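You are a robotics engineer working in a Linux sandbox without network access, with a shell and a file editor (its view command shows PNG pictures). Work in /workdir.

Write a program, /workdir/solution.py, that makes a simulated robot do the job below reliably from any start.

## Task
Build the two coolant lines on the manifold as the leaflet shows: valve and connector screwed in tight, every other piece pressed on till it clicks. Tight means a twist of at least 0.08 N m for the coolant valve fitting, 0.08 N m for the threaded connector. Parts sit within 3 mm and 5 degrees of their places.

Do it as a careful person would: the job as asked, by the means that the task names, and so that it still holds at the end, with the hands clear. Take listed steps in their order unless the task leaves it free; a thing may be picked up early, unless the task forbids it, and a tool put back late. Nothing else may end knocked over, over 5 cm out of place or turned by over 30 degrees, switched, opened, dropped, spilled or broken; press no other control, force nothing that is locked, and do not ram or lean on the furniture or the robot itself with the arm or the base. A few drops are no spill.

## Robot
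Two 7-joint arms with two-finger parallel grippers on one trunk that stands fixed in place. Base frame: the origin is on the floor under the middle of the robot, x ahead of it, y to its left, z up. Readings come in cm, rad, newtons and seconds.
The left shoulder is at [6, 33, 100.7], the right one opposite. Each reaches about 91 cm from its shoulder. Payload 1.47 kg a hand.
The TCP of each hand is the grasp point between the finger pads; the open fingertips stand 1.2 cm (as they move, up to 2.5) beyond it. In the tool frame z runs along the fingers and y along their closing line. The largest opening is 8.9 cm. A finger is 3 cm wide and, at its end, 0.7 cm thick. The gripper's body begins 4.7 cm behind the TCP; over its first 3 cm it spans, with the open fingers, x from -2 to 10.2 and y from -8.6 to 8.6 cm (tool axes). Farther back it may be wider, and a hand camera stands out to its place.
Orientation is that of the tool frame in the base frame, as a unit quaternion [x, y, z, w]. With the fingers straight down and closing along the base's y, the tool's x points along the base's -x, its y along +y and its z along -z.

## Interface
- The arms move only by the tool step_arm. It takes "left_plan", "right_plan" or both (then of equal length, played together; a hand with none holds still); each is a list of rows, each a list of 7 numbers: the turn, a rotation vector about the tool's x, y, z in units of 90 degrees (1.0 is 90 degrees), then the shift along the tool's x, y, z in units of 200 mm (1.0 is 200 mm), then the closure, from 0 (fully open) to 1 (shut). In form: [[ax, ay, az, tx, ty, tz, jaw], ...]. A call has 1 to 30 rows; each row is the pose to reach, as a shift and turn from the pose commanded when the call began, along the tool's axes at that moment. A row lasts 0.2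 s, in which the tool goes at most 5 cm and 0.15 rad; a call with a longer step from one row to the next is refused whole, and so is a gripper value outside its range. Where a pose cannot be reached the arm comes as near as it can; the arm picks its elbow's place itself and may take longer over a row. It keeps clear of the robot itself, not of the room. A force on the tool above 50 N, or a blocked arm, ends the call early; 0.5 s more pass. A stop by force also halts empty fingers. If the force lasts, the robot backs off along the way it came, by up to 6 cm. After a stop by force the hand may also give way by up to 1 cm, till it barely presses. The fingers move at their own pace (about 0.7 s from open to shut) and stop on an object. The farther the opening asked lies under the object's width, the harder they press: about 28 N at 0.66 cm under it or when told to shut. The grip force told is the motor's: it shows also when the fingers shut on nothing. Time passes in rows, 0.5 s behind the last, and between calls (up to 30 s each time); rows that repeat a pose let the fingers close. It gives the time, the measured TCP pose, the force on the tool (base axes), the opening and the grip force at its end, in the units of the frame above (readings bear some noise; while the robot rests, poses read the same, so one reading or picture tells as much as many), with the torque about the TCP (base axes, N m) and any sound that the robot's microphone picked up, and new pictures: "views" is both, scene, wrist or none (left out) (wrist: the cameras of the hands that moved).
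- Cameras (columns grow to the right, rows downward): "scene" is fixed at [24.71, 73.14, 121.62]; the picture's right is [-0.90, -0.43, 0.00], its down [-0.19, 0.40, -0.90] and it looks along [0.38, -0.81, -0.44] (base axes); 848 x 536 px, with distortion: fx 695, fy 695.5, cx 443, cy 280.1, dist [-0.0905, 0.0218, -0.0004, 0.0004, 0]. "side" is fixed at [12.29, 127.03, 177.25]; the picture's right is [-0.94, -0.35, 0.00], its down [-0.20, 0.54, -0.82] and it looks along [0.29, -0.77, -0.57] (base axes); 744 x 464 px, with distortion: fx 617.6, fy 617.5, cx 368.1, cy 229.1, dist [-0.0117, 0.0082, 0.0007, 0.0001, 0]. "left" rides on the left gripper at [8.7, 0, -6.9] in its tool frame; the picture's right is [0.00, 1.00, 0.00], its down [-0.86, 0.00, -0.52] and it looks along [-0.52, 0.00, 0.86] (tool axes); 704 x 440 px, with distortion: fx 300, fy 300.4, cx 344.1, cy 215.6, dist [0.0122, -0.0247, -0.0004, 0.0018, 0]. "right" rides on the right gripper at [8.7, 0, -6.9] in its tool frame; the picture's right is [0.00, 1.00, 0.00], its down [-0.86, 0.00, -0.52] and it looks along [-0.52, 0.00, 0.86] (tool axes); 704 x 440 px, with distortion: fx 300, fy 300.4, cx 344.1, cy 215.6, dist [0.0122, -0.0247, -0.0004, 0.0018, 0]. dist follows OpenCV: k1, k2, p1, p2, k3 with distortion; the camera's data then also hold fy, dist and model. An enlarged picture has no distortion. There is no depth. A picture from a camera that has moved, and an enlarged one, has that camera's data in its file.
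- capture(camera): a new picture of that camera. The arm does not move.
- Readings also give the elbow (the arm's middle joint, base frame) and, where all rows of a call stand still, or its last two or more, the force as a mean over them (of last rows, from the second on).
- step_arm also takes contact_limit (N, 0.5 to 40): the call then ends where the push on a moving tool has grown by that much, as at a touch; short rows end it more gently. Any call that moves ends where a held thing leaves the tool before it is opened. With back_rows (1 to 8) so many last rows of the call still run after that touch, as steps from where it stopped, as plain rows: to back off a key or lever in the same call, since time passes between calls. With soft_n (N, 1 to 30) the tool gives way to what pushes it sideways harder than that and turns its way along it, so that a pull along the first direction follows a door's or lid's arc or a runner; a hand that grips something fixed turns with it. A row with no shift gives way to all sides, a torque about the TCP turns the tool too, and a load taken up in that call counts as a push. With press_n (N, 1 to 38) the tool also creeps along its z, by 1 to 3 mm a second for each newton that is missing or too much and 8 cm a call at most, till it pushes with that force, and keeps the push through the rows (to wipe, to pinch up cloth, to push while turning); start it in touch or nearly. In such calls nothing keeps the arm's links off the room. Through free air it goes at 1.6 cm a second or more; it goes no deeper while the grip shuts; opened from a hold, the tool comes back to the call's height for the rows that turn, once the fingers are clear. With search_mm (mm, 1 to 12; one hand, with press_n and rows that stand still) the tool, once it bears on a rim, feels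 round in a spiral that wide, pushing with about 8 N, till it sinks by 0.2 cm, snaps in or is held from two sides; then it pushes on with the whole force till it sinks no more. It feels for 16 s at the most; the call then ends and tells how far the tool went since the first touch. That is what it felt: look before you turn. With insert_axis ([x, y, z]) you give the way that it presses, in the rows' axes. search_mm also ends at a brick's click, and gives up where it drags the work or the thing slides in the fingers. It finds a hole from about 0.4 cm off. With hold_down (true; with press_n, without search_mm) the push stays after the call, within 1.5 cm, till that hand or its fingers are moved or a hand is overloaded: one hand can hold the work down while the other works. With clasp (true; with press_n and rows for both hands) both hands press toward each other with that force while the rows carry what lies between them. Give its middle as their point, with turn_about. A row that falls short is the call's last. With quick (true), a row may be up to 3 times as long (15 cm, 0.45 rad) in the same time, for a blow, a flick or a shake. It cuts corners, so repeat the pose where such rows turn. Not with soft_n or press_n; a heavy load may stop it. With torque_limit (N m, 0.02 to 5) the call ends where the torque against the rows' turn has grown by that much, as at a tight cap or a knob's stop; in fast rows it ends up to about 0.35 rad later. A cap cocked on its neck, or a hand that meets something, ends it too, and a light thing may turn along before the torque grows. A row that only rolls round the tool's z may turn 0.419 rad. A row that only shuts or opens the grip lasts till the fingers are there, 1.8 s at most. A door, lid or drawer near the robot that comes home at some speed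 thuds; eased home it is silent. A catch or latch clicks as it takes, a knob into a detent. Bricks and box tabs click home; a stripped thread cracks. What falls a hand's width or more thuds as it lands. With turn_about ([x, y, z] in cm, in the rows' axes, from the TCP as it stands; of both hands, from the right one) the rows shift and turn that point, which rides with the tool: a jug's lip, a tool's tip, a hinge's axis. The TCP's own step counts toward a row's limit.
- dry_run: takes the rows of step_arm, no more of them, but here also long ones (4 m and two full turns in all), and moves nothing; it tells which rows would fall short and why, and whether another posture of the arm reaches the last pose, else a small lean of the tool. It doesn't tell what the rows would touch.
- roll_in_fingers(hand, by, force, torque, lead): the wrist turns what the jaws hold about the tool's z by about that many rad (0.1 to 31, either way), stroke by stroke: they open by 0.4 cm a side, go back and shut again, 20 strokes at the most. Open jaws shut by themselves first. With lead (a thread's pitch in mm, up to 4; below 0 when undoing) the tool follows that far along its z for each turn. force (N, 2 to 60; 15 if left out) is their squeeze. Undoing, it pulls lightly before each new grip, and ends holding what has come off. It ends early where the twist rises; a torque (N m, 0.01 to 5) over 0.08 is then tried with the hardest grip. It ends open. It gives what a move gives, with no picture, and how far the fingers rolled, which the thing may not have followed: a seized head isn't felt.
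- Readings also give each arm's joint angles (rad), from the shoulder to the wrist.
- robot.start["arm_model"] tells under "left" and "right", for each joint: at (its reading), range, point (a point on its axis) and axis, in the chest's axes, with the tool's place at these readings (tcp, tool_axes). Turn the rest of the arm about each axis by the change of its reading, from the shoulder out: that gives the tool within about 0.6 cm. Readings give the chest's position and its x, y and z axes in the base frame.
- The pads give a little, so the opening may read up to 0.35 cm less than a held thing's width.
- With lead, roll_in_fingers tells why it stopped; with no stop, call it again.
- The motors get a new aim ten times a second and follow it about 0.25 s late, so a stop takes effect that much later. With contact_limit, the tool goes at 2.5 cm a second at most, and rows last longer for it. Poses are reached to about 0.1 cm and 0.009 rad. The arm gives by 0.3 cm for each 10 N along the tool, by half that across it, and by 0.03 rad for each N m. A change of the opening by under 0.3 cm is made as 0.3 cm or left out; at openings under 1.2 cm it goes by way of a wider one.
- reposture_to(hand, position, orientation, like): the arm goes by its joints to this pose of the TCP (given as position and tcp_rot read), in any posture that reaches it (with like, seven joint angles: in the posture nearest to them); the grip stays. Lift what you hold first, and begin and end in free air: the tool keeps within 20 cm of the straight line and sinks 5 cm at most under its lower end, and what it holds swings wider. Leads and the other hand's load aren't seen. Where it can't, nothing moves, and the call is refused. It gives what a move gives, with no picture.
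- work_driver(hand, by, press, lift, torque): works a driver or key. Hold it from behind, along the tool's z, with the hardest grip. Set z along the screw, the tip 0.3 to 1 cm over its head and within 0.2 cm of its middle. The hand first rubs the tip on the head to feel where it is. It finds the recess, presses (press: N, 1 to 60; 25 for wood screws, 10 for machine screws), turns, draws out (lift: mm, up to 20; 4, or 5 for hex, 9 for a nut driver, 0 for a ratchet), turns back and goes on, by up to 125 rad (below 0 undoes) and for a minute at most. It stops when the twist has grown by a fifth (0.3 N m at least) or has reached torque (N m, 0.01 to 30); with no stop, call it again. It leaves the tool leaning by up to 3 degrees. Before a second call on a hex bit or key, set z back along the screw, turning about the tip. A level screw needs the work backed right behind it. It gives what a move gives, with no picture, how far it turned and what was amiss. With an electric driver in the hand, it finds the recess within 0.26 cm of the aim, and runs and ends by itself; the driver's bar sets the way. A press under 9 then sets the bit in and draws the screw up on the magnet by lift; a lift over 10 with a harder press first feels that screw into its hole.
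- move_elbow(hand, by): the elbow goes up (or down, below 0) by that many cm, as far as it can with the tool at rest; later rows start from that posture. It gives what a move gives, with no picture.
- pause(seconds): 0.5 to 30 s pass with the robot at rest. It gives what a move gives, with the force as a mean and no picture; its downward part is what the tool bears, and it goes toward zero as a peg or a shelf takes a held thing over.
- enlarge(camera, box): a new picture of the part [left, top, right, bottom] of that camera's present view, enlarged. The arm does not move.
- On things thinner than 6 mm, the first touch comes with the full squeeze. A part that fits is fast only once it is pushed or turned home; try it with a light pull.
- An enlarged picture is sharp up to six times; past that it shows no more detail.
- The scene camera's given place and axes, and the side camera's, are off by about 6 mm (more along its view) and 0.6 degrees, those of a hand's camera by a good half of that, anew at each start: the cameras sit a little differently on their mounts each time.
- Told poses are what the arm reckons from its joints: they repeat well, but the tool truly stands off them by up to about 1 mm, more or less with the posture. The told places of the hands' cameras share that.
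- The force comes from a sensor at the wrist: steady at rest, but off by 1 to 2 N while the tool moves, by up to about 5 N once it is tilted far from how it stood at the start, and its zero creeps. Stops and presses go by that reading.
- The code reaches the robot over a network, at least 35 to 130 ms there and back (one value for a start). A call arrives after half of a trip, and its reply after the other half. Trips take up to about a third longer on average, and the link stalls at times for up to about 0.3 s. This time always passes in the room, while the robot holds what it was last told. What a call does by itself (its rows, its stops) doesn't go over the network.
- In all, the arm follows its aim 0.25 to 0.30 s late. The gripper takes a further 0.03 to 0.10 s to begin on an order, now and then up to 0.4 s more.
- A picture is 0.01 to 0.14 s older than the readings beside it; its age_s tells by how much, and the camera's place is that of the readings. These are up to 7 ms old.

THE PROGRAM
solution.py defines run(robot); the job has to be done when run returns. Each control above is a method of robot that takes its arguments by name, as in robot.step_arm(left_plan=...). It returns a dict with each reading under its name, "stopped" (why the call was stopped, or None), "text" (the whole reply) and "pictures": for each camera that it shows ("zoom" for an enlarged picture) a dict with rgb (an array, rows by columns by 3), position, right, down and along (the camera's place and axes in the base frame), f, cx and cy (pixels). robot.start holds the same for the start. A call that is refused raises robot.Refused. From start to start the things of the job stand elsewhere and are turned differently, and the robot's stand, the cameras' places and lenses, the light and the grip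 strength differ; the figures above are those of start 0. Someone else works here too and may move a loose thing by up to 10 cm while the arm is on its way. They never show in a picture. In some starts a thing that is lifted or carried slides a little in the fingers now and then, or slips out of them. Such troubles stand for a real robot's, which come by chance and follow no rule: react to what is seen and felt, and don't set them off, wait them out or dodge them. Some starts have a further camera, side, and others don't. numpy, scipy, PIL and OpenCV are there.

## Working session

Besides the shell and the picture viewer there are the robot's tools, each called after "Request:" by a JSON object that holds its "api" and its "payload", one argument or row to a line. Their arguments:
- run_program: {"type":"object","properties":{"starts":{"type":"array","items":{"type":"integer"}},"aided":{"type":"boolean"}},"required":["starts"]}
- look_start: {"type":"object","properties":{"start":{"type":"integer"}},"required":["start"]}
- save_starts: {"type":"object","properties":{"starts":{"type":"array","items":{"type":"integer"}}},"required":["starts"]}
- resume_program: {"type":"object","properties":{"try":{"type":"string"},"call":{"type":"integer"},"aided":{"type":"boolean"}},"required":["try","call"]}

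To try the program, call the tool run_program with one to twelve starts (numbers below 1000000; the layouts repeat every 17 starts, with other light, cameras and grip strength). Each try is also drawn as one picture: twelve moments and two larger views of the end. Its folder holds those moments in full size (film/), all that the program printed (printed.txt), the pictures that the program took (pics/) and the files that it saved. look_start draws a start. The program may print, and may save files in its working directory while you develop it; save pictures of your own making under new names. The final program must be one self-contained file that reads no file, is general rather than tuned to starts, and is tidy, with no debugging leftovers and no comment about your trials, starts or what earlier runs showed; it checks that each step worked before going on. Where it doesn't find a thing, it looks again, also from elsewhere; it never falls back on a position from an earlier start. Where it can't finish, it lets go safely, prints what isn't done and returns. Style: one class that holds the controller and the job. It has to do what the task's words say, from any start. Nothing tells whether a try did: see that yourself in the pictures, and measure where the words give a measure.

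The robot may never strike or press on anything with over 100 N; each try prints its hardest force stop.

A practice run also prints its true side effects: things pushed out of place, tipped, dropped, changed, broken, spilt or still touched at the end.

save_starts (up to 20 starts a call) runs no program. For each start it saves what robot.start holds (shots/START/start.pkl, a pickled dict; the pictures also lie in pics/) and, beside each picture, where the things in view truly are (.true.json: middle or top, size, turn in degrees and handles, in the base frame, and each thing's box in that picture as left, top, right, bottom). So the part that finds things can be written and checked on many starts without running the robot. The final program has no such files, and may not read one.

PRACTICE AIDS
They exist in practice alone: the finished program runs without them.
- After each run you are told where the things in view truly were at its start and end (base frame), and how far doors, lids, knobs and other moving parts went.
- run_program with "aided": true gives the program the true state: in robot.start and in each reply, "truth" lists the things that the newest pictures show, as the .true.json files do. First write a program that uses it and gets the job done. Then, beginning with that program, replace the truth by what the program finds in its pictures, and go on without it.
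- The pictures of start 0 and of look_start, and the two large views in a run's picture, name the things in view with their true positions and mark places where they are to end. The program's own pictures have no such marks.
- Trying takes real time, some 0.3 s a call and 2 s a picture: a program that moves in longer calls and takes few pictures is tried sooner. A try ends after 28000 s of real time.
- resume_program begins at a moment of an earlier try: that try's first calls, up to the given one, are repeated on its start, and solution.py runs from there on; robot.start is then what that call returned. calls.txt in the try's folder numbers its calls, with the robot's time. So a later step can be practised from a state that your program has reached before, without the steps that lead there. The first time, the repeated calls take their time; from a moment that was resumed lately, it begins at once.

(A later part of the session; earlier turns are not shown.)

```bash
cd /workdir && sed -n 1,700p src/g_class.py
```

```text
# ---------------------------------------------------------------- the job

NO_LOAD = np.zeros((0, 3))
TIGHT_NM, TIGHTENING = 0.12, 0.245
SEATING_PUSH, GRIP_BEARS, PADS_RUB, HARDEST_PUSH, ARM_STIFFNESS = 8, 25, 6, 34, 20
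ASKEW, MOST_ASKEW = np.radians([2.5, 4.3])
WALL_GAP = 12.8
ATTEMPTS = 6


class Setback(Exception):
    """A step did not work out; the scene is looked at anew."""


class CoolantLines:
    def __init__(self, robot):
        self.robot = robot
        self.state = dict(robot.start)
        self.lens = {hand: robot.start["pictures"][hand] for hand in HANDS}
        self.arms = {hand: arm_geometry(robot.start, hand) for hand in HANDS}
        self.white = {hand: white_of(self.lens[hand]["rgb"]) for hand in HANDS}
        self.mount = {hand: np.zeros(6) for hand in HANDS}
        self.bench = {hand: pose() for hand in HANDS}
        self.opening = {hand: WIDEST for hand in HANDS}
        self.aim = {hand: self.told(hand) for hand in HANDS}
        self.idle = {hand: np.zeros(6) for hand in HANDS}
        self.resting = dict.fromkeys(HANDS)
        self.hands, self.active, self.ends, self.lane = [], None, None, None
        self.steps, self.step, self.loose, self.held = leaflet_steps(), None, [], None
        self.ground = unmapped_bench()
        self.terrain = make_terrain(self.ground)
        self.clicks, self.setbacks, self.random = 0, 0, np.random.default_rng(0)

    # ------------------------------------------------------------ readings and plain moves

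    def call(self, control, **arguments):
        try:
            reply = getattr(self.robot, control)(**arguments)
        except self.robot.Refused as refusal:
            raise Setback(f"{control} was refused: {refusal}") from refusal
        self.state.update(reply)
        heard = " ".join(line for line in reply["text"].splitlines() if "heard" in line)
        self.clicks += "snap" in heard or "click" in heard
        doubtful = self.step if "pop" in heard else None
        while doubtful and doubtful.below:
            doubtful.fast = doubtful.done = False
            doubtful = doubtful.below
        return reply

    def told(self, hand):
        return pose(Rotation.from_quat(self.state[hand + "_tcp_rot"]).as_matrix(), self.state[hand + "_position"])

    def tool(self, hand):
        return inverse(self.bench[hand]) @ self.told(hand)

    def aimed(self, hand):
        return inverse(self.bench[hand]) @ self.aim[hand]

    def joints(self, hand):
        return np.array(self.state[hand + "_joint angles"])

    def width(self, hand):
        return self.state[hand + "_gripper_width"]

    def wrench(self, hand):
        """The force and the torque on the tool as read, in the bench's axes."""
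        return (np.array([self.state[hand + "_ft_force"], self.state[hand + "_ft_torque"]]) @ self.bench[hand][:3, :3]).ravel()

    def borne(self, hand):
        """How much force and torque have changed since the hand was last free."""
        return self.wrench(hand) - self.idle[hand]

    def shoulder(self, hand):
        return carry(inverse(self.bench[hand]), self.arms[hand].shoulder)

    def rows(self, hand, steps, **options):
        """Plays steps (a turn in rad and a shift in cm, in the tool's axes) with the present opening."""
        jaw = float(np.clip(1 - self.opening[hand] / WIDEST, 0, 1))
        plan = [[*map(float, np.asarray(step) / ([np.pi / 2] * 3 + [20] * 3)), jaw] for step in steps]
        reply = self.call("step_arm", **{hand + "_plan": plan}, **options)
        self.aim[hand] = self.aim[hand] @ pose(rot(steps[-1][:3]), steps[-1][3:])
        if reply["stopped"] or "press_n" in options:
            self.aim[hand] = self.told(hand)
        return reply

    def grip(self, hand, opening):
        self.opening[hand] = opening
        self.rows(hand, np.zeros((2, 6)))

    def glide(self, hand, goal, stride=1.5, swing=0.12, **options):
        """Moves the tool straight to a pose, and tells whether something stopped it."""
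        way = inverse(self.aim[hand]) @ self.bench[hand] @ goal
        turn, shift = rot_vector(way[:3, :3]), way[:3, 3]
        count = int(np.clip(np.ceil(max(length(shift) / stride, length(turn) / swing)), 1, 29))
        shares = [*np.arange(1, count + 1) / count, 1]
        return self.rows(hand, np.outer(shares, [*turn, *shift]), **options)["stopped"]

    def move_freely(self, hand, goal, stride=1.5):
        """Moves the tool straight to a pose where nothing should be in its way."""
        for _ in range(2):
            stopped = self.glide(hand, goal, stride, contact_limit=8)
            self.aim[hand], miss = self.told(hand), apart(self.tool(hand), goal)[0]
            if stopped or miss < 0.13:
                break
        if stopped or miss > 0.5:
            raise Setback("the hand was held up on its way")
        self.idle[hand] = self.wrench(hand)

    def relax(self, hand):
        """Gives way to what pushes on the tool, till little of that is left."""
        self.glide(hand, self.tool(hand), 0.4)
        for _ in range(4):
            force = self.borne(hand)[:3]
            if length(force) < 3:
                break
            self.glide(hand, shifted(self.aimed(hand), force / ARM_STIFFNESS), 0.2)
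        self.aim[hand] = self.told(hand)

    def twist(self, hand, angle, **options):
        """Turns the tool about the upright through its TCP, and tells whether something stopped it."""
        return self.glide(hand, turned(self.aimed(hand), rot_z(angle), self.aimed(hand)[:3, 3]), **options)

    def lead(self, hand, goal):
        """Takes the fingertips to a pose against a resistance. The arm gives, so its aim is led on by what is missing."""
        aim, tip = goal, fingertip(self.width(hand)) * Z
        for _ in range(6):
            self.glide(hand, aim, 0.25, 0.08)
            miss = carry(goal, tip) - carry(self.tool(hand), tip)
            if not 0.025 < length(miss[:2]) < 1.0 or length(self.borne(hand)[:3]) > 12:
                break
            aim = shifted(aim, miss * [0.8, 0.8, 0])

    def settle(self, hand, force, lowest):
        """Pushes a held part down till a click, this force or this height, giving way where a ball guides it aside."""
        clicks = self.clicks
        for _ in range(32):
            borne = self.borne(hand)[:3]
            if self.clicks > clicks or borne[2] > force or self.tool(hand)[2, 3] < lowest:
                break
            aside = np.clip(borne * [0.8, 0.8, 0] / ARM_STIFFNESS, -0.15, 0.15)
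            self.glide(hand, shifted(self.aimed(hand), aside - 0.13 * Z), 0.1)

    def wiggle(self, hand):
        """Circles the tool a little about its aim, so that what it presses on a ball does not stick halfway."""
        angles = np.linspace(0, 4 * np.pi, 21)
        shifts = np.minimum(0.2, 0.5 * np.sin(angles / 4))[:, None] * (rot_z(angles) @ X) @ self.tool(hand)[:3, :3]
        self.rows(hand, np.hstack([0 * shifts, shifts]))

    def feel_in(self, hand, force, reach):
        """Presses down, feeling round for the hole under what the hand holds."""
        self.rows(hand, np.zeros((3, 6)), press_n=force, search_mm=reach, insert_axis=(-self.tool(hand)[2, :3]).tolist())
        self.relax(hand)

    def push(self, hand, force):
        """Pushes straight down from a light touch till there is a click or this force; tells whether there was.

        The arm gives under the load, also sideways, so its aim is led on by what it has given.
        """
        start, clicks = self.tool(hand), self.clicks
        aim, borne = self.aimed(hand), 0.0
        while self.clicks == clicks and borne < force and start[2, 3] - min(aim[2, 3] + 2.5, self.tool(hand)[2, 3]) < 1.0:
            aim = shifted(aim, (start - self.tool(hand))[:3, 3] * [1, 1, 0] - np.clip((force - borne) / 20, 0.12, 0.4) * Z)
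            if self.glide(hand, aim, 0.1):
                break
            borne = self.borne(hand)[2]
        self.relax(hand)
        return self.clicks > clicks or borne >= force

    def whim(self):
        """A little chance in a choice, so that a step that did not work out is tried in another way."""
        return 0.15 * min(self.setbacks, 3) * self.random.normal()

    def view(self, hand, picture):
        return make_view(picture, self.white[hand], self.mount[hand], self.width(hand), self.bench[hand])

    def look(self, hand, box):
        return self.view(hand, self.call("enlarge", camera=hand, box=[int(v) for v in box])["pictures"]["zoom"])

    def look_at(self, hand, target, radius):
        """An enlarged view of what lies around a target."""
        lens = self.lens[hand]
        size = np.array(lens["rgb"].shape[1::-1])
        seen = carry(inverse(self.tool(hand) @ CAMERA), target)
        half = np.minimum(lens["f"] * radius / max(seen[2], 1) * np.array([1.3, 1]), size / 2)
        middle = np.clip([lens["cx"], lens["cy"]] + lens["f"] * seen[:2] / max(seen[2], 1), half, size - half)
        return self.look(hand, (*(middle - half), *(middle + half)))

    # ------------------------------------------------------------ postures and routes

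    def arm_places(self, hand, joints):
        """The tool's pose and the centres of balls that cover the arm, in the bench frame."""
        tools, balls = forward(self.arms[hand], joints)
        to_bench = inverse(self.bench[hand])
        return to_bench @ tools, carry(to_bench, balls)

    def set_lane(self, trust):
        """The arms stay within the bench's ends, where walls may stand, or at least no farther out than the shoulders."""
        right, left = trust * self.ends + [WALL_GAP, -WALL_GAP]
        self.lane = min(right, self.shoulder("right")[1] - 1.5), max(left, self.shoulder("left")[1] + 1.5)
        self.resting = dict.fromkeys(HANDS)
        self.resting = {hand: self.rest_posture(hand) for hand in HANDS}

    def arm_room(self, hand, joints, terrain=None):
        """The room to spare between an arm and the bench, its ends and the robot's trunk.

        With a terrain to plan on, the other arm is taken to be at rest; else things count as they are now.
        """
        tools, balls = self.arm_places(hand, joints)
        own = carry(self.bench[hand], balls)
        mine = np.concatenate([balls, carry(tools, HAND_BALLS)], -2)
        gaps_to = [mine[..., 1] - self.lane[0], self.lane[1] - mine[..., 1],
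                   np.maximum(own[..., 0] - PLATFORM_FRONT, own[..., 2] - PLATFORM_TOP - 2) - ARM_RADIUS,
                   length(own[..., 5:, :2] - self.arms[hand].shoulder[:2]) - 17]
        other = HANDS[hand == "left"]
        other_joints = self.resting[other] if terrain else self.joints(other)
        if other_joints is not None:
            their_tool, theirs = self.arm_places(other, other_joints)
            theirs = np.vstack([theirs, carry(their_tool, HAND_BALLS)])
            gaps_to.append(length(mine[..., None, :] - theirs).min(-1) - 2 * ARM_RADIUS - 3)
        return np.minimum(headroom((terrain or self.terrain).arm, balls) - ARM_RADIUS, np.concatenate(gaps_to, -1).min(-1))

    def posture(self, hand, tool, near=None, terrain=None):
        """The easiest clear posture for a tool pose and its cost, or None; only such as an arm takes by itself."""
        joints = postures(self.arms[hand], self.bench[hand] @ tool)
        cost = strain(self.arms[hand], joints)
        if near is not None:
            cost = cost + 0.15 * length(joints - near)
        order = np.argsort(cost)[:60]
        order = order[~np.tril(length(joints[order, None] - joints[order]) < 1.2, -1).any(1)]
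        order = order[self.arm_room(hand, joints[order], terrain) > 0] if len(order) else order
        return Record(joints=joints[order[0]], cost=cost[order[0]]) if len(order) else None

    def load(self, hand):
        holds = self.held and self.held.hand == hand
        return carry(self.held.pose, self.held.part.shape.points[::9]) if holds else NO_LOAD

    def hand_room(self, hand, tools):
        """How far the hand and its load pass over everything."""
        fingers, body = hand_points(round(self.width(hand), 1))
        return headroom(self.terrain.passing, carry(tools, np.vstack([fingers[::5], body, self.load(hand)])))

    def courses(self, hand, begin, end, least_room):
        """Ways for the TCP between two postures, the lowest first: its places, and the share of the swing done at each.

        What the hand holds may fall, so it is first of all kept to the middle of the bench and just over things.
        """
        def room_along(places, shares):
            turns = self.arm_places(hand, begin + shares[:, None] * (end - begin))[0][:, :3, :3]
            return self.hand_room(hand, pose(turns, places))

        first, swung, last = self.arm_places(hand, np.linspace(begin, end, 3))[0][:, :3, 3]
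        straight, swing = (first + last) / 2, abs(end - begin).max()
        for early, spare in product((0.65, 0.3), (0.4, 2.5)) if self.held else ():
            inward = first + (np.clip(first[0], 0, 10) - first[0]) * X
            places, shares = in_steps([first, inward, inward, last], [0, 0, early, 1], swing)
            places[:, 2] = min(first[2], last[2])
            need = places[:, 2] + np.maximum(0, least_room + spare - room_along(places, shares))
            places[:, 2] = (need - 1.5 * abs(np.subtract.outer(*[np.arange(len(need))] * 2))).max(1)
            yield in_steps([first, *places, last], [0, *shares, 1], swing)
        for rise, middle in product((0, 3, 6, 10, 15, 21), (straight, swung, (-9, *straight[1:]))):
            corners = np.array([first, first, middle, last, last])
            if self.held:
                corners[2, 0] = max(corners[2, 0], -3)
            corners[1:4, 2] = np.maximum(corners[1:4, 2], max(first[2], last[2]) + rise if rise else 0)
            course = in_steps(corners, [0, 0, 0.5, 1, 1], swing)
            if room_along(*course).min() > least_room - 1:
                yield course

    def route(self, hand, begin, end):
        """Postures from one toward another that keep clear of everything."""
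        arm, ends = self.arms[hand], np.array([begin, end])
        tools = self.arm_places(hand, ends)[0]
        arm_room, hand_room = min(-1, self.arm_room(hand, ends).min() - 0.5), min(1.5, self.hand_room(hand, tools).min() - 0.3)
        for places, shares in self.courses(hand, begin, end, hand_room):
            way = in_strides(arm, homing(arm, begin, end, carry(self.bench[hand], places), shares))[1:]
            taken = self.arm_places(hand, way)[0]
            if (max(apart(taken[-1], tools[1])) < 0.03 and self.hand_room(hand, taken).min() > hand_room
                    and self.arm_room(hand, way).min() > arm_room):
                return way
        return None

    def waypoints(self, hand, joints):
        """Postures by way of which an arm may get to one that it cannot go to directly."""
        halfway = self.arm_places(hand, (self.joints(hand) + joints) / 2)[0]
        tools = [self.above(hand, tool, least) for tool, least in ((self.tool(hand), 0), (halfway, 0), (halfway, 8))]
< truncated lines 286-428 >
... views = [self.view(hand, self.lens[hand]) for hand in HANDS]
        for swing in (0.5, -1.0, 0.5, None):
            bench, score = find_manifold(views)
            if score > 0.4:
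                break
            if swing is None:
                raise Setback("the manifold is not to be seen")
            for hand in HANDS:
                self.glide(hand, turned(self.tool(hand), rot_z(swing), self.tool(hand)[:3, 3]), contact_limit=8)
                views.append(self.view(hand, self.call("capture", camera=hand)["pictures"][hand]))
        self.bench, self.ends = {hand: bench for hand in HANDS}, bench_ends(views, bench)
        self.set_lane(0.88)

    def calibrate_hand(self, hand):
        """Measures the bench frame, as this arm reckons it, and its camera's mount from views of the manifold."""
        target = BLOCK_TOP / 2 * Z
        far = self.vantages(hand, target, 25)
        near = self.vantages(hand, target, 15) + self.vantages(hand, target, 17) or far
        seen, views = [], []

        def sameness(spot):
            return -2.5 * min((0.5 * length(rot_vector(spot.turn @ old.turn.T)) + 2 * angle_between(spot.sight, old.sight)
                               for old in seen), default=-2 * spot.sight[2])

        while len(views) < 18:
            seen.append(self.go_to_vantage(hand, near if len(views) % 3 else far, sameness))
            views.append(self.look_at(hand, target, 9))
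            if len(views) in (12, 15, 18):
                bench, mount, marks = calibrate(views, find_manifold(views, pose())[0])
                if marks >= 24:
                    self.bench[hand], self.mount[hand] = self.bench[hand] @ bench, mount
                    self.hands.append(hand)
                    return
        print(f"The {hand} camera could not be calibrated.")

    def built(self):
        return [step.part for step in self.steps if step.part]

    def others(self, part):
        return [other for other in self.loose if other is not part]

    def terrain_with(self, parts):
        return make_terrain(with_parts(self.ground, parts))

    def remap(self):
        self.terrain = self.terrain_with(self.loose + self.built())

    def survey(self, distance=30.0):
        """Looks over the whole bench: finds the loose parts and maps all else."""
        stations = [((-3, beside, 0), (0, 0, -1)) for beside in (-29, 0, 29)]
        stations += [((7, beside, 0), (0, 0, -1)) for beside in (-16, 16)]
        stations += [((3, beside, 0), (0.6, 0.01 * beside, -1)) for beside in (-35, -11, 11, 33)]
        first = self.nearest_hand(self.tool(self.active)[:3, 3]) == "left"
        views, (height, width) = [], self.lens["left"]["rgb"].shape[:2]
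        for target, sight in sorted(stations, key=lambda station: station[0][1], reverse=first):
            hand = self.nearest_hand(target)
            try:
                self.go_to_vantage(hand, self.vantages(hand, np.array(target, float), distance),
                                   lambda spot: 5 * angle_between(spot.sight, sight) + 1.5 * (1 + spot.turn[1, 1]))
            except Setback:
                continue
            views += [self.look(hand, (left * width, 0, (left + 0.57) * width, 0.68 * height)) for left in (0, 0.43)]
        if len(views) < 6:
            raise Setback("the bench cannot be looked over")
        self.ends = np.sort([*self.ends, *bench_ends(views, pose())])[[0, -1]]
        front, back = free_depth(views)
        wanted = [step.shape for step in self.steps if not step.part]
        self.loose = find_parts(views, (BACK > front - 2) & (BACK < back + 1) & (BESIDE < 48), wanted, self.built())
        self.ground = map_ground(views, front, back, self.loose + self.built())
        self.remap()
        self.set_lane(1.0)

    def inspect(self, part, views):
        """Fits a loose part and its neighbours to near views."""
        everything = self.loose + self.built()
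        for near in sorted(self.loose, key=lambda other: distance_between(other, part)):
            if distance_between(near, part) < 7:
                trial = Record(shape=near.shape, frame=near.frame)
                if refine(trial, views, [other for other in everything if other is not near]) > 0.42:
                    near.frame = trial.frame
                elif near is part:
                    raise Setback(f"the {part.shape.name} is not where it was")
        self.remap()

    # ------------------------------------------------------------ planning

    def approach(self, hand, tool, terrain, near=None):
        """The posture for a tool pose that the arm can also come down to from over everything, or None."""
        found = self.posture(hand, tool, near, terrain)
        rise = max(5.5, 2.0 - headroom(terrain.passing, carry(tool, np.vstack(hand_points(3.0)))))
        raised = found and self.posture(hand, shifted(tool, rise * Z), found.joints, terrain)
        return found if raised and abs(raised.joints - found.joints)[5:].max() < 1.5 else None

    def best_pinch(self, part, others, hands, purpose, sequel):
        """The best way for one of the hands to take a part that also allows what is to follow, or None.

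        The sequel gives the worth of what follows, or None, from a hand, the part's pose in it and the width.
        """
        terrain = self.terrain_with(others)
        options = pinches(part, terrain, purpose)
        for option in options:
            option.merit += self.whim()
        plans, settled, worth = [], set(), {}
        for option in sorted(options, key=lambda option: -option.merit):
            held, attitude = inverse(option.tool) @ part.frame, np.round(option.tool[:3, :3], 2).tobytes()
            for hand in hands if attitude not in settled else ():
                key = hand, *np.round(8 * held[:3, 2]), *np.round(4 * held[:3, 3])
                if key not in worth:
                    worth[key] = sequel(hand, held, option.width)
                if worth[key] is not None:
                    settled.add(attitude)
                    found = self.approach(hand, option.tool, terrain)
                    if found:
                        plans.append(Record(**vars(option), hand=hand, joints=found.joints, held=held, purpose=purpose,
                                            value=option.merit + worth[key] - 0.4 * found.cost + 0.2 * (hand == self.active)))
            if len(plans) > 24:
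                break
        return max(plans, key=lambda plan: plan.value, default=None)

    def best_tool(self, hand, tools, terrain, near=None):
        """Of tool poses with their merit, the best one that the arm reaches, or None."""
        plans = []
        outward = unit((tools[0][0][:3, 3] - self.shoulder(hand)) * [1, 1, 0]) if tools else None
        for tool, merit in sorted(tools, key=lambda entry: -entry[1] - entry[0][:3, 2] @ outward):
            found = self.approach(hand, tool, terrain, near) if len(plans) < 5 else None
            if found:
                plans.append(Record(tool=tool, joints=found.joints, value=merit - 0.4 * found.cost))
        return max(plans, key=lambda plan: plan.value, default=None)

    def fitting_pinch(self, part, step, hands):
        """The best way to take a part from where it lies straight to its place, with the earlier steps done."""
        earlier = self.steps[:self.steps.index(step)]
        others = [other for other in self.others(part) if self.step_of(other) not in earlier]
        others += [before.part or before for before in earlier]
        terrain = self.terrain_with(others)

        def sequel(hand, held, width):
            plan = self.best_tool(hand, upright_tools(step, held, width, terrain, True), terrain)
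            return plan and plan.value

        return self.best_pinch(part, others, hands, FITTING, sequel)

    def step_of(self, part):
        """The last step that may still need this part."""
        return [step for step in self.steps if step.shape is part.shape and not step.part][-1]

    def lies_ready(self, part):
        """Whether the fingers get a good hold of a part where it lies, in a way that fits its step."""
        plan = self.fitting_pinch(part, self.step_of(part), self.hands)
        return plan is not None and plan.merit > 2.0

    def places_for(self, part, clear_of):
        """Free spots, each as a list of poses for a part: first where it would lie ready, then anywhere else."""
        heights = with_parts(self.ground, self.others(part) + self.built())
        here, around, spare = part.frame, spread(heights, 0.8), []
        spots = [spot for spot in free_spots(heights, part.shape) if not clear_of or length(spot - middle_of(clear_of)) > 12]
        for spot in spots[:8]:
            ready, free = [], []
            for heading in np.radians([0, 180, 90, 270, 45, 135, 225, 315]):
                part.frame = laid_down(part.shape, spot, heading, pose(rot(np.pi / 2 * X)))
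                if headroom(around, carry(part.frame, part.shape.skin)) > -0.1 and max(apart(part.frame, here)) > 0.7:
                    (ready if self.lies_ready(part) else free).append((spot, heading))
            part.frame = here
            if free and length(spot - carry(here, part.shape.middle)) > 5:
                spare.append(free)
            if ready:
                yield ready
        yield from spare

    def moving_pinch(self, part, places, hands, purpose):
        """The best way to take a part to one of these places."""
        others = self.others(part) + self.built()
        terrain = self.terrain_with(others)

        def sequel(hand, held, width):
            plan = self.best_tool(hand, laying_tools(part.shape, places, held, width, terrain, 1.2), terrain)
            return plan and plan.value

        return self.best_pinch(part, others, hands, purpose, sequel)

    def ease(self, part, others, purpose=MOVING):
        """The merit of the best way to pick a part up at all, among these others and what is built."""
        plan = self.best_pinch(part, others + self.built(), self.hands, purpose, lambda *_: 0.0)
        return plan.merit if plan else -np.inf

    # ------------------------------------------------------------ handling

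    def plan_closely(self, part, planner):
        """Looks closely at a loose part and brings the hand above it, as the planner (given the hands) says."""
        plan = planner(self.hands)
        if plan is None:
            return None
        hand, middle = plan.hand, middle_of(part)
        self.inspect(part, self.close_views(hand, middle, 7.0, 0.87, count=4 if part.shape is VALVE else 2))
        plan = planner([hand])
        if plan:
            self.hover(hand, plan.tool, plan.joints, 5.5)
            heights = with_parts(self.ground, self.others(part) + self.built())
            if coverage(part.shape, part.frame, self.look_at(hand, middle, 7.0), heights) < 0.7:
                raise Setback(f"the {part.shape.name} has been moved")
        return plan

    def take(self, part, planner):
        """Picks up a loose part as the planner says, and tells whether it found a way."""
        plan = self.plan_closely(part, planner)
        if plan is None:
            return False
        hand = plan.hand
        self.grip(hand, plan.opening)
        self.move_freely(hand, shifted(plan.tool, -2.2 * plan.down))
        touched = self.glide(hand, plan.tool, 0.25, contact_limit=3)
        miss = (self.tool(hand) - plan.tool)[:3, 3]
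        if touched:
            self.glide(hand, shifted(self.tool(hand), -0.02 * plan.down))
        if -miss @ plan.down > max(0.2, plan.depth - 0.3):
            raise Setback(f"the fingers met something beside the {part.shape.name}")
        self.grip(hand, 0.0)
        slack = WIDEST if plan.purpose == GATHERING else 0.8 * (part.shape is VALVE)
        if not max(0.5, plan.width - 0.5 - slack) < self.width(hand) < plan.width + 0.3 + slack:
            raise Setback(f"the fingers did not close on the {part.shape.name}")
        slid = (self.tool(hand) - plan.tool)[:3, 3] @ plan.tool[:3, :3] * [1, 0, 1]
        self.held = Record(hand=hand, part=part, pose=shifted(plan.held, -slid), width=self.width(hand))
        if part.shape is VALVE and plan.purpose == FITTING:
            self.held.pose[1, 3] = np.sign(self.held.pose[1, 1]) * (self.held.width / 2 - 1.08)
        self.loose.remove(part)
        self.remap()
        self.move_freely(hand, shifted(self.tool(hand), -1.5 * plan.down), 0.5)
        self.rise(hand, 3.5)
        self.check_hold()
        return True

    def check_hold(self):
        """Makes sure that the part is still in the fingers, and sees how it sits there."""
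        hand, shape = self.held.hand, self.held.part.shape
        if abs(self.width(hand) - self.held.width) > 0.5:
            raise Setback(f"the {shape.name} slipped out of the fingers")
        tool = self.tool(hand)
        frame = tool @ self.held.pose
        view = self.look_at(hand, carry(frame, shape.middle), shape.radius + 1.2)
        firm = np.array([0.7, 0.7 if shape is VALVE else 3.0, 0.7, 2.5, 2.5, 2.5])[:, None] * np.kron(np.eye(2), tool[:3, :3].T)
        alike = [other for other in self.loose + self.built() if other.shape.colour == shape.colour]
        for spreads in ((0.6, 0.4, 0.3, 0.2), (0.15, 0.1, 0.07, 0.07, 0.05)):
            frame = fit(shape, frame, evidence(shape, frame, [view], alike, 2 * spreads[0]), spreads, firm)
        if coverage(shape, frame, view) < 0.35:
            raise Setback(f"the {shape.name} is not seen in the fingers")
        ends = np.outer([0, shape.height], Z)
        if length(carry(frame, ends) - carry(tool @ self.held.pose, ends)).max() > 0.18:
            self.held.pose = inverse(tool) @ frame

    def release(self, opening):
        """Opens the fingers a little beyond a width, and tells where the part is left."""
        hand, part = self.held.hand, self.held.part
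        part.frame, self.held = self.tool(hand) @ self.held.pose, None
        self.grip(hand, min(WIDEST, opening + 0.15 + 2 * PLAY))
        return part

    def lay_down(self, places):
        hand = self.held.hand
        tools = laying_tools(self.held.part.shape, places, self.held.pose, self.held.width, self.terrain, 2.5)
        plan = self.best_tool(hand, tools, self.terrain, self.joints(hand))
        if plan is None:
            raise Setback(f"no place to lay the {self.held.part.shape.name} down")
        self.hover(hand, plan.tool, plan.joints, 4.0)
        self.move_freely(hand, shifted(plan.tool, 1.2 * Z))
        self.glide(hand, shifted(plan.tool, -0.1 * Z), 0.15, contact_limit=2.5)
        self.loose.append(self.release(self.width(hand)))
        self.remap()
        self.rise(hand, 4.0)

    def move_aside(self, part, clear_of=None, purpose=MOVING):
        """Moves a part to a better place, and tells whether the fingers could get at it."""
        if self.ease(part, self.others(part), purpose) > -np.inf:
            for places in self.places_for(part, clear_of):
```

```bash
cd /workdir && export OMP_NUM_THREADS=1 OPENBLAS_NUM_THREADS=1; (python sim.py '[2,5,6,11,12]' > v/simA.txt 2>&1 &) ; (python sim.py '[13,14,15,16]' > v/simB.txt 2>&1 &) ; sed -n 284,430p src/g_class.py
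```

```text
        halfway = self.arm_places(hand, (self.joints(hand) + joints) / 2)[0]
        tools = [self.above(hand, tool, least) for tool, least in ((self.tool(hand), 0), (halfway, 0), (halfway, 8))]
        for pitch, ahead, beside in product((0.5, 0.0, 1.0), (-9, 2), (0.5, 0.0, 0.9)):
            tools.append(pose(rot_y(-pitch) @ TOOL_DOWN, (ahead, beside * self.shoulder(hand)[1], 27)))
        return (found.joints for found in (self.posture(hand, tool, joints) for tool in tools) if found)

    def way_to(self, hand, joints, tried):
        """A route to a posture, or else to a waypoint not yet tried from which there is one; with its goal."""
        def arrives(way):
            return way is not None and abs(way[-1] - joints)[:4].max() < 1.2

        way = self.route(hand, self.joints(hand), joints)
        if arrives(way):
            return way, joints
        for via in self.waypoints(hand, joints):
            way = None if any(abs(via - old).max() < 0.2 for old in tried) else self.route(hand, self.joints(hand), via)
            begin = None if way is None else self.swivel(hand, way[-1], via)[1]
            if way is not None and abs(begin - self.joints(hand)).max() > 0.1 and arrives(self.route(hand, begin, joints)):
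                return way, via
        raise Setback("no clear way for the arm")

    def travel(self, hand, joints):
        """Takes the arm to a posture through free air."""
        tried = []
        for _ in range(7):
            way, goal = self.way_to(hand, joints, tried)
            if self.go_along(hand, way):
                self.bring_elbow(hand, goal)
                tried.append(goal)
                taken, meant = strain(self.arms[hand], np.array([self.joints(hand), joints]))
                if goal is joints and (abs(self.joints(hand) - joints)[4:].max() < 1.5 or taken < meant + 1):
                    return
        raise Setback("the arm does not take the posture")

    def go_along(self, hand, way):
        """Leads the tool as these postures would, and tells whether the arm has kept to them to the end."""
        for piece in np.array_split(way, len(way) // 13 + 1):
            tools = forward(self.arms[hand], piece)[0]
            steps = inverse(self.aim[hand]) @ tools
            reply = self.rows(hand, np.hstack([rot_vector(steps[:, :3, :3]), steps[:, :3, 3]]))
            distance, angle = apart(self.told(hand), tools[-1])
            self.aim[hand] = self.told(hand) if distance > 0.25 or angle > 0.03 else self.aim[hand]
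            if reply["stopped"] or distance > 1 or angle > 0.1:
                raise Setback(f"the arm did not get through: {reply['stopped'] or 'it fell short'}")
            if abs(self.joints(hand) - piece[-1]).max() > 0.25:
                return False
        return True

    def swivel(self, hand, joints, goal):
        """How far the elbow can be raised, with the tool at rest, toward where a goal has it; and the posture then."""
        arm = self.arms[hand]
        way = steer(arm, np.linspace(joints, goal, 8), forward(arm, joints)[0][None])
        heights = forward(arm, way)[1][:, 0, 2]
        end = heights.argmax() or -1
        clear = self.arm_room(hand, way).min() > min(-1.5, self.arm_room(hand, joints) - 0.5)
        return (heights[end] - heights[0], way[end]) if clear and abs(heights[end] - heights[0]) > 0.6 else (0.0, joints)

    def bring_elbow(self, hand, goal):
        lift = self.swivel(hand, self.joints(hand), goal)[0]
        if lift:
            self.call("move_elbow", hand=hand, by=float(lift))

    def above(self, hand, tool, least):
        """A tool pose raised till hand and load pass over everything."""
        return shifted(tool, max(least, 1.8 - self.hand_room(hand, tool)) * Z)

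    def hover(self, hand, tool, near, least):
        found = self.posture(hand, self.above(hand, tool, least), near) or self.posture(hand, self.above(hand, tool, 2.0), near)
        if found is None:
            raise Setback("the arm cannot get above the place")
        self.travel(hand, found.joints)

    def rise(self, hand, least):
        self.move_freely(hand, self.above(hand, self.tool(hand), least))

    def rest_posture(self, hand):
        """A posture out of the other arm's way: before the own shoulder, with the hand's camera turned outward."""
        shoulder, plans = self.arms[hand].shoulder, []
        side = np.sign(shoulder[1])
        for ahead, outward, spin in product((36, 41, 46, 51), (8, 4, 0, -5, -10), (1.5, 0.8, 0)):
            place = shoulder[0] + ahead, shoulder[1] + side * outward, self.bench[hand][2, 3] + 33
            found = self.posture(hand, inverse(self.bench[hand]) @ pose(rot_z(side * spin) @ TOOL_DOWN, place), terrain=self.terrain)
            if found:
                room = min(4, self.arm_room(hand, found.joints, self.terrain))
                plans.append((0.5 * found.cost + 0.1 * (ahead - outward) - 0.5 * spin - 0.3 * room, found.joints))
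        return min(plans, key=lambda plan: plan[0])[1] if plans else self.joints(hand)

    def rest(self, hand):
        if max(apart(self.told(hand), forward(self.arms[hand], self.resting[hand])[0])) > 0.5:
            self.travel(hand, self.resting[hand])

    def use(self, hand):
        if self.active != hand:
            self.rest(HANDS[hand == "left"])
            self.active = hand

    # ------------------------------------------------------------ looking

    def vantages(self, hand, target, distance):
        """Postures from which the hand's camera sees a target clear of the fingers."""
        self.use(hand)
        self.grip(hand, WIDEST)
        outward = target - self.shoulder(hand)
        found = []
        for heading, pitch, spin in product((np.arctan2(outward[1], outward[0]), 0.0, 0.7, -0.7),
                                            np.radians([0, 20, 40, 60, 80]), np.radians(np.arange(0, 360, 45))):
            turn = rot_z(heading) @ rot_y(-pitch) @ TOOL_DOWN @ rot_z(spin)
            sight = turn @ CAMERA[:3, :3] @ unit([0, -0.25, 1])
            tool = pose(turn, target - distance * sight - turn @ CAMERA[:3, 3])
            spot = self.posture(hand, tool, self.joints(hand)) if sight[2] < -0.45 and self.hand_room(hand, tool) > 1.5 else None
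            if spot:
                hidden = headroom(self.terrain.fingers[2], target - np.arange(3, distance, 0.3)[:, None] * sight) < 0
                found.append(Record(joints=spot.joints, cost=spot.cost + 2 * hidden, sight=sight, turn=turn))
        return found

    def go_to_vantage(self, hand, spots, dislike):
        """Takes the camera to the best of these vantages that the arm can get to."""
        if not spots:
            raise Setback("no place to look from")
        spots = sorted(spots, key=lambda spot: spot.cost + dislike(spot) + 2 * self.whim())[:6]
        spot = next((spot for spot in spots if self.route(hand, self.joints(hand), spot.joints) is not None), spots[0])
        self.travel(hand, spot.joints)
        return spot

    def close_views(self, hand, target, radius, steepness, toward=None, count=2):
        """Near views of a target from different sides, looking down about this steeply and about this way."""
        def dislike(spot):
            return (4 * abs(spot.sight[2] + steepness) + (0 if toward is None else 4 * (1 - unit(spot.sight[:2]) @ toward[:2]))
                    + sum(0.2 * length(spot.joints - old.joints) + 5 * max(0, 1 - angle_between(spot.sight, old.sight))
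                          for old in taken))

        spots, taken, views = [], [], []
        for distance in (14, 18, 23, 28):
            spots += self.vantages(hand, target, distance) if len(spots) < 40 else []
        for _ in range(count):
            taken.append(self.go_to_vantage(hand, spots, dislike))
            views.append(self.look_at(hand, target, radius))
        return views

    def nearest_hand(self, point):
        return min(self.hands, key=lambda hand: length(point - self.shoulder(hand)) - 4 * (hand == self.active))

    def find_bench(self):
        """Finds the manifold in the hands' first views, else in views with the hands turned."""
        views = [self.view(hand, self.lens[hand]) for hand in HANDS]
        for swing in (0.5, -1.0, 0.5, None):
            bench, score = find_manifold(views)
```

```bash
cd /workdir && sed -n 700,1091p src/g_class.py
```

```text
            for places in self.places_for(part, clear_of):
                if self.take(part, lambda hands: self.moving_pinch(part, places, hands, purpose)):
                    self.lay_down(places)
                    return True
        return False

    def gather(self, part):
        """Fetches a part out of a corner with whatever hold there is, and looks how it has come to lie."""
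        moved = self.move_aside(part, purpose=GATHERING)
        if moved:
            self.survey()
        return moved

    def uncover(self, part):
        """Moves away a neighbour that hinders the fingers, and tells whether one could be moved."""
        alone = self.ease(part, [])
        eases = {other: self.ease(part, [other]) for other in self.others(part) if distance_between(other, part) < 12}
        return any(self.move_aside(other, part) for other in sorted(eases, key=eases.get) if eases[other] < alone - 0.1)

    def best_push(self, part, hands):
        """The best way for one of the hands to push a part to where it has more room, or None."""
        heights = with_parts(self.ground, self.others(part) + self.built())
        terrain, plans = make_terrain(heights), []

        def worth(placed):
            ease = max((pinch.merit for pinch in pinches(placed, terrain, MOVING)), default=0)
            return ease + room_around(placed, heights) + 0.05 * min(length(placed.frame[:2, 3]), 14)

        least = worth(part) + 0.3
        gains = [(shift, worth(placed) - least) for shift, placed in slides(part, heights)]
        for aside in (0, 0.6, 1.2, 1.8, 2.4):
            for (shift, gain), side in product(gains, {aside, -aside}):
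                tools = pushing_tools(part, shift, side, terrain, self.terrain) if gain > 0 else []
                for hand in hands:
                    plan = self.best_tool(hand, tools, self.terrain)
                    if plan and self.posture(hand, shifted(plan.tool, shift), plan.joints, terrain):
                        plans.append(Record(tool=plan.tool, joints=plan.joints, hand=hand, shift=shift,
                                            value=plan.value + gain - 0.08 * length(shift)))
            if plans:
                return max(plans, key=lambda plan: plan.value)
        return None

    def nudge(self, part):
        """Pushes a part out of a tight place with the fingertips, and tells whether there was a way."""
        plan = self.plan_closely(part, lambda hands: self.best_push(part, hands))
        if plan is None:
            return False
        hand = plan.hand
        self.grip(hand, 0.0)
        self.move_freely(hand, shifted(plan.tool, 2.5 * Z))
        if not self.glide(hand, plan.tool, 0.25, contact_limit=3):
            self.glide(hand, shifted(plan.tool, plan.shift + 0.5 * unit(plan.shift)), 0.3, contact_limit=5)
            self.glide(hand, shifted(self.tool(hand), -0.3 * unit(plan.shift)))
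        self.rise(hand, 4.0)
        self.survey()
        return True

    def lay_out(self):
        """Moves the parts so that each lies ready for its step, while nothing stands in the way yet."""
        dealt_with = []
        for _ in range(16):
            part = next((part for part in self.loose if part not in dealt_with and not self.lies_ready(part)), None)
            if part is None:
                return
            if self.move_aside(part) or not (self.uncover(part) or self.nudge(part) or self.gather(part)):
                dealt_with.append(part)

    def fetch(self, step):
        for _ in range(6):
            parts = [part for part in self.loose if part.shape is step.shape]
            if not parts:
                raise Setback(f"the {step.shape.name} is not to be found")
            parts.sort(key=lambda part: length(part.frame[:2, 3]))
            if any(self.take(part, lambda hands: self.fitting_pinch(part, step, hands)) for part in parts):
                return
            remedies = self.move_aside, self.uncover, self.gather, self.nudge
            if not any(remedy(part) for remedy in remedies for part in parts):
                break
        raise Setback(f"the fingers cannot get at the {step.shape.name}")

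    def set_on(self, step):
        """Carries the held part to its port or ball, and leaves it standing there."""
        hand, name = self.held.hand, step.shape.name
        plan = self.best_tool(hand, upright_tools(step, self.held.pose, self.held.width, self.terrain), self.terrain, self.joints(hand))
        if plan is None:
            raise Setback(f"the {name} is not held in a way that fits")
        foot = plan.tool @ self.held.pose
        self.hover(hand, plan.tool, plan.joints, 3.0)
        self.move_freely(hand, shifted(plan.tool, 2.5 * Z))
        self.check_hold()
        options = [tool for tool, _ in upright_tools(step, self.held.pose, self.held.width, self.terrain)]
        goal = min(options, key=lambda tool: length(rot_vector(tool[:3, :3] @ plan.tool[:3, :3].T)), default=None)
        if goal is None or length(rot_vector(goal[:3, :3] @ plan.tool[:3, :3].T)) > 0.6:
            raise Setback(f"the {name} has slid in the fingers")
        clear = 1.9 if step.shape is FLAT_NOZZLE else 1.3
        self.move_freely(hand, shifted(goal, (clear + 0.5) * Z), 0.5)
        self.move_freely(hand, shifted(goal, clear * Z), 0.25)
        clicked = self.seat(step, goal)
        step.part = self.release(max(self.width(hand), np.ptp(step.shape.points @ self.held.pose[1, :3])))
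        step.part.frame[:3, 3], step.fast = foot[:3, 3], clicked
        self.remap()
        self.rise(hand, 2.0)

    def seat(self, step, goal):
        """Lowers the held part into its port or onto its ball, and tells whether it clicked.

        A nozzle rides high on its ball till it snaps on, so it is pressed as hard as the grip bears. The pads that
        hold the flat one rub on the bead below, and would pull the hose off if they were drawn back shut.
        """
        hand, clicks = self.held.hand, self.clicks

        def height():
            return (self.tool(hand) - goal)[2, 3] * (self.clicks == clicks)

        def press(force):
            if step.below and self.clicks == clicks:
                self.settle(hand, force, goal[2, 3] - 0.4)

        self.glide(hand, shifted(goal, -0.25 * Z), 0.1, contact_limit=4)
        if step.shape is not FLAT_NOZZLE:
            for _ in range(2):
                if step.below and height() > SEATED + 0.12:
                    press(SEATING_PUSH)
                    self.wiggle(hand)
            if height() > (0.7 if step.below else 0.22):
                self.feel_in(hand, SEATING_PUSH, 4)
            press(SEATING_PUSH)
            if height() > (0.7 if step.below else 0.45):
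                raise Setback(f"the {step.shape.name} did not find its place")
        if step.shape.swivels:
            press(GRIP_BEARS + PADS_RUB * (step.shape is FLAT_NOZZLE))
        self.relax(hand)
        return self.clicks > clicks

    def reach_down(self, frame, headings, opening, turn):
        """Brings a hand above a frame with its fingers along the frame's axis, in one of these headings.

        It has to be able to make a turn, given as a rotation vector, from there.
        """
        plans = []
        for hand, heading in product(self.hands, headings):
            tool = frame @ pose(rot_z(heading) @ TOOL_DOWN, fingertip(opening) * Z)
            found = [self.posture(hand, turned(tool, rot(share * turn), frame[:3, 3]), terrain=self.terrain)
                     for share in (0, 0.5, 1)]
            if all(found) and abs(found[0].joints - found[2].joints).max() < length(turn) + 0.8:
                plans.append((sum(f.cost for f in found) / 3 + 0.1 * length(found[0].joints - self.joints(hand))
                              - (hand == self.active), hand, tool, found[0].joints))
        if not plans:
            raise Setback("no arm reaches the place from above")
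        _, hand, tool, joints = min(plans, key=lambda plan: plan[0])
        self.use(hand)
        self.hover(hand, tool, joints, 3.0)
        self.grip(hand, opening)
        return hand, tool

    def pinch_top(self, step, turn, headings=None, crown=None):
        """Takes a part that stands in its place from above, so that it can be given a turn."""
        shape, axis = step.shape, step.part.frame[:3, 2]
        height, width = crown or shape.crown
        headings = headings or ((0, 180) if shape.wide else range(0, 360, 30))
        hand, tool = self.reach_down(shifted(step.part.frame, height * axis), np.radians(headings), width + 1.35, turn)
        self.move_freely(hand, shifted(tool, (shape.height - height + 0.25) * axis))
        self.move_freely(hand, tool, 0.3)
        self.grip(hand, 0.0)
        if abs(self.width(hand) - width) > 0.3:
            raise Setback(f"the fingers did not close on the {shape.name}")
        return hand, tool

    def turn_in_port(self, step, twist):
        """Lifts a fitting just off its thread, turns it and sets it down again."""
        hand, tool = self.pinch_top(step, twist * Z)
        self.glide(hand, shifted(tool, 0.27 * Z), 0.1)
        self.twist(hand, twist)
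        self.glide(hand, shifted(self.tool(hand), -0.5 * Z), 0.08, contact_limit=4)
        self.let_go_of_top(hand)
        step.part.frame = step.part.frame @ pose(rot_z(twist))

    def let_go_of_top(self, hand):
        self.relax(hand)
        self.grip(hand, self.width(hand) + 1.35)
        self.rise(hand, 2.0)

    def screw_in(self, step):
        """Starts a fitting's thread under a light push, and runs it in till a little of it is left."""
        hand, tool = self.pinch_top(step, -0.8 * Z)
        self.glide(hand, shifted(tool, -0.3 * Z), 0.1)
        self.twist(hand, -0.8)
        self.glide(hand, self.tool(hand))
        self.call("roll_in_fingers", hand=hand, by=THREAD_TURNS * 2 * np.pi - 1.3, force=15, torque=0.06, lead=THREAD_PITCH_MM)
        self.aim[hand], step.part.frame[2, 3] = self.told(hand), step.frame[2, 3]
        self.let_go_of_top(hand)

    def tighten(self, step):
        """Turns a fitting on in small steps till it resists enough, and tells whether it did."""
        hand, twists = self.pinch_top(step, -1.9 * Z)[0], [0.0, 0.0]
        while len(twists) < 22 and np.mean(twists[-2:]) < TIGHT_NM:
            self.twist(hand, -0.1 if max(twists[-2:]) < 0.05 else -0.04)
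            twists.append(self.borne(hand)[5])
        tight = np.mean(twists[-2:]) >= TIGHT_NM
        if tight and step.shape is CONNECTOR:
            self.twist(hand, -TIGHTENING, swing=0.04)
        self.let_go_of_top(hand)
        return tight

    def turn_valve_on(self, step, angle):
        """Turns the tight valve further by its body, which bears more twist than its ball."""
        hand = self.pinch_top(step, -angle * Z, headings=(90, 270), crown=(2.4, 2.15))[0]
        self.twist(hand, -angle, swing=0.03)
        self.let_go_of_top(hand)
        step.part.frame = step.part.frame @ pose(rot_z(-angle))

    def press_on(self, step):
        """Takes a part on its ball from above, turns it as it is to stand and, if it is not yet fast, presses it home."""
        stands = step.part.frame
        turn = rot_vector(step.frame[:3, :3] @ stands[:3, :3].T)
        hand = self.pinch_top(step, turn)[0]
        spring = step.fast * step.shape.swivels * (0.015 * unit(turn * [1, 1, 0]) + 0.1 * turn * [1, 1, 0])
        self.lead(hand, turned(self.tool(hand), rot(spring) @ rot(turn), carry(stands, JOINT)))
        step.fast = step.fast or self.push(hand, HARDEST_PUSH)
        self.let_go_of_top(hand)
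        step.part.frame = step.frame

    def measure(self, step, steepness):
        """Looks at a step's place, notes how its part stands there and tells how far that is from finished, or None."""
        shape, middle = step.shape, carry(step.frame, step.shape.middle)
        facing = step.part.frame[:3, 1] if shape is VALVE else None
        views = self.close_views(self.nearest_hand(middle), middle, shape.radius + 2.5, steepness, facing)
        others, starts = [part for part in self.built() + self.loose if part is not step.part], [step.part.frame]
        if shape.swivels:
            starts += [step.frame @ turned(pose(rot_z(twist)), rot(0.35 * lean), JOINT) for lean in (X, -X, Y, -Y)
                       for twist in np.radians([0, 60, 120] if shape.wide else [0])]
        trials = [Record(shape=shape, frame=frame) for frame in starts]
        scores = [refine(trial, views, others, 0.4) for trial in trials]
        seen = inverse(step.frame) @ trials[int(np.argmax(scores))].frame
        offset, tilt = carry(seen, JOINT) - JOINT, angle_between(seen[:3, 2], Z)
        lean = rot(tilt * unit(np.cross(Z, seen[:3, 2])))
        twist = yaw_of(lean.T @ seen[:3, :3])
        if shape is not VALVE:
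            twist = shape.wide * ((twist + np.pi / 2) % np.pi - np.pi / 2)
        if max(scores) < 0.3 or length(offset[:2]) > 0.4 or offset[2] > (1.0 if shape.swivels else 0.75) or tilt > (0.7 if shape.swivels else 0.25):
            return None
        stands = turned(pose(rot_z(twist)), lean if shape.swivels else np.eye(3), JOINT)
        step.part.frame = step.frame @ shifted(stands, max(offset[2], 0) * Z)
        self.remap()
        return Record(score=max(scores), aside=length(offset[:2]), high=offset[2], tilt=tilt, twist=twist, askew=np.hypot(tilt, twist))

    def examine(self, step):
        found = self.measure(step, 0.55) or self.measure(step, 0.85)
        if found is None:
            self.forget(step)
            raise Setback(f"the {step.shape.name} does not stand in its place")
        return found

    def carried_by(self, step):
        return [above for above in self.steps if above.below is step and above.part]

    def forget(self, step):
        step.part, step.fast, step.done = None, False, False
        for above in self.carried_by(step):
            self.forget(above)

    def fasten(self, step):
        """Screws a fitting tight. Its thread takes whole turns, so the valve's handle is first set as it is to end."""
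        found = self.examine(step)
        if found.high > 0.25:
            for _ in range(5 if step.shape is VALVE else 0):
                if abs(found.twist - TIGHTENING) > 0.035:
                    self.turn_in_port(step, np.clip(TIGHTENING - found.twist, -2, 2))
                    found = self.examine(step)
            self.screw_in(step)
        step.fast = any(self.tighten(step) for _ in range(4))
        found = self.examine(step)
        for _ in range(2):
            if step.fast and 0.035 < found.twist < 0.5:
                self.turn_valve_on(step, found.twist)
                found = self.examine(step)
        return found

    def click_on(self, step):
        """Presses a part on till it clicks, and aims a nozzle till it stands as it should."""
        found = self.examine(step)
        for _ in range(5):
            if not step.fast or step.shape.swivels and found.askew > ASKEW:
                self.press_on(step)
                found = self.examine(step)
        return found

    def aim_branch(self, step):
        """Turns the branch on its ball by one of its nozzles, till it stands as it should."""
        nozzle, foot = self.carried_by(step)[0], step.frame[:3, 3]
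        for _ in range(3):
            twist = self.examine(step).twist
            if abs(twist) < ASKEW:
                return
            nozzle.part.frame = turned(nozzle.frame, rot_z(twist), foot)
            hand = self.pinch_top(nozzle, -twist * Z, headings=(90, 270))[0]
            self.lead(hand, turned(self.tool(hand), rot_z(-twist), foot))
            self.let_go_of_top(hand)
            nozzle.part.frame = nozzle.frame

    def carry_out(self, step):
        self.step = step
        if step.part is None:
            self.fetch(step)
            self.set_on(step)
        if step.fast and step.shape is BRANCH and self.carried_by(step):
            self.aim_branch(step)
        elif self.carried_by(step):  # It is pressed home through the part that it carries.
            self.examine(step)
        else:
            found = self.click_on(step) if step.below else self.fasten(step)
            step.fast &= found.high < 0.25
            if not step.fast:
                raise Setback(f"the {step.shape.name} is not home")
            if step.shape.swivels and found.askew > MOST_ASKEW:
                raise Setback(f"the {step.shape.name} stands askew")
        step.done = True

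    def work_up_to(self, step):
        """Carries out a step, after any earlier one that has come undone."""
        step.done = False
        for _ in range(len(self.steps) + 2):
            undone = [other for other in self.steps[:self.steps.index(step) + 1] if not other.done]
            if not undone:
                return
            self.carry_out(undone[0])
        raise Setback("the line keeps coming apart")

    def clear_hand(self):
        """Lays down what is still held, and gets the hand clear of things."""
        hand = self.active
        if self.held and self.width(hand) > 0.5:
            self.glide(hand, self.above(hand, self.tool(hand), 1.0), contact_limit=15)
            spots = free_spots(with_parts(self.ground, self.loose + self.built()), self.held.part.shape)
            self.lay_down(list(product(spots[:4], np.radians(np.arange(0, 360, 45)))))
        self.held = None
        if self.opening[hand] == 0:
            self.grip(hand, self.width(hand) + 2 * PLAY)
        self.glide(hand, self.above(hand, self.tool(hand), 1.0), contact_limit=15)

    def recover(self):
        self.clear_hand()
        self.survey(30.0 - 3 * (self.setbacks % 3))

    def persist(self, action, remedy):
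        """Does something, again after a remedy each time it does not work out, and tells whether it did."""
        for self.setbacks in range(ATTEMPTS):
            try:
                if self.setbacks:
                    remedy()
                action()
                return True
            except Setback as setback:
                print(f"Setback: {setback}.")
        return False

    def prepare(self):
        if self.ends is None:
            self.find_bench()
        for hand in sorted(HANDS, key=lambda hand: -length(self.shoulder(hand))):
            if hand not in self.hands and length(self.shoulder(hand)[:2]) < 78:
                self.calibrate_hand(hand)
        if not self.hands:
            raise Setback("no camera could be calibrated")
        self.set_lane(1.0)
        self.survey()

    def build(self):
        """Carries out the steps, and at the end goes once more over the parts that later work may have turned."""
        self.persist(self.lay_out, self.recover)
        movable = [step for step in self.steps if step.shape.swivels or step.shape is BRANCH]
        for step in [step for step in self.steps if not step.done] + movable:
            if not self.persist(lambda: self.work_up_to(step), self.recover):
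                return

    def withdraw(self):
        if self.held or self.opening[self.active] == 0:
            self.clear_hand()
        for hand in HANDS:
            self.rest(hand)

    def run(self):
        if self.persist(self.prepare, lambda: self.active and self.clear_hand()):
            self.build()
        if self.active:
            self.persist(self.withdraw, self.clear_hand)
        undone = [step.shape.name for step in self.steps if not step.done]
        print("Not done: " + ", ".join(undone) if undone else "Both coolant lines are built.")


def run(robot):
    CoolantLines(robot).run()
```

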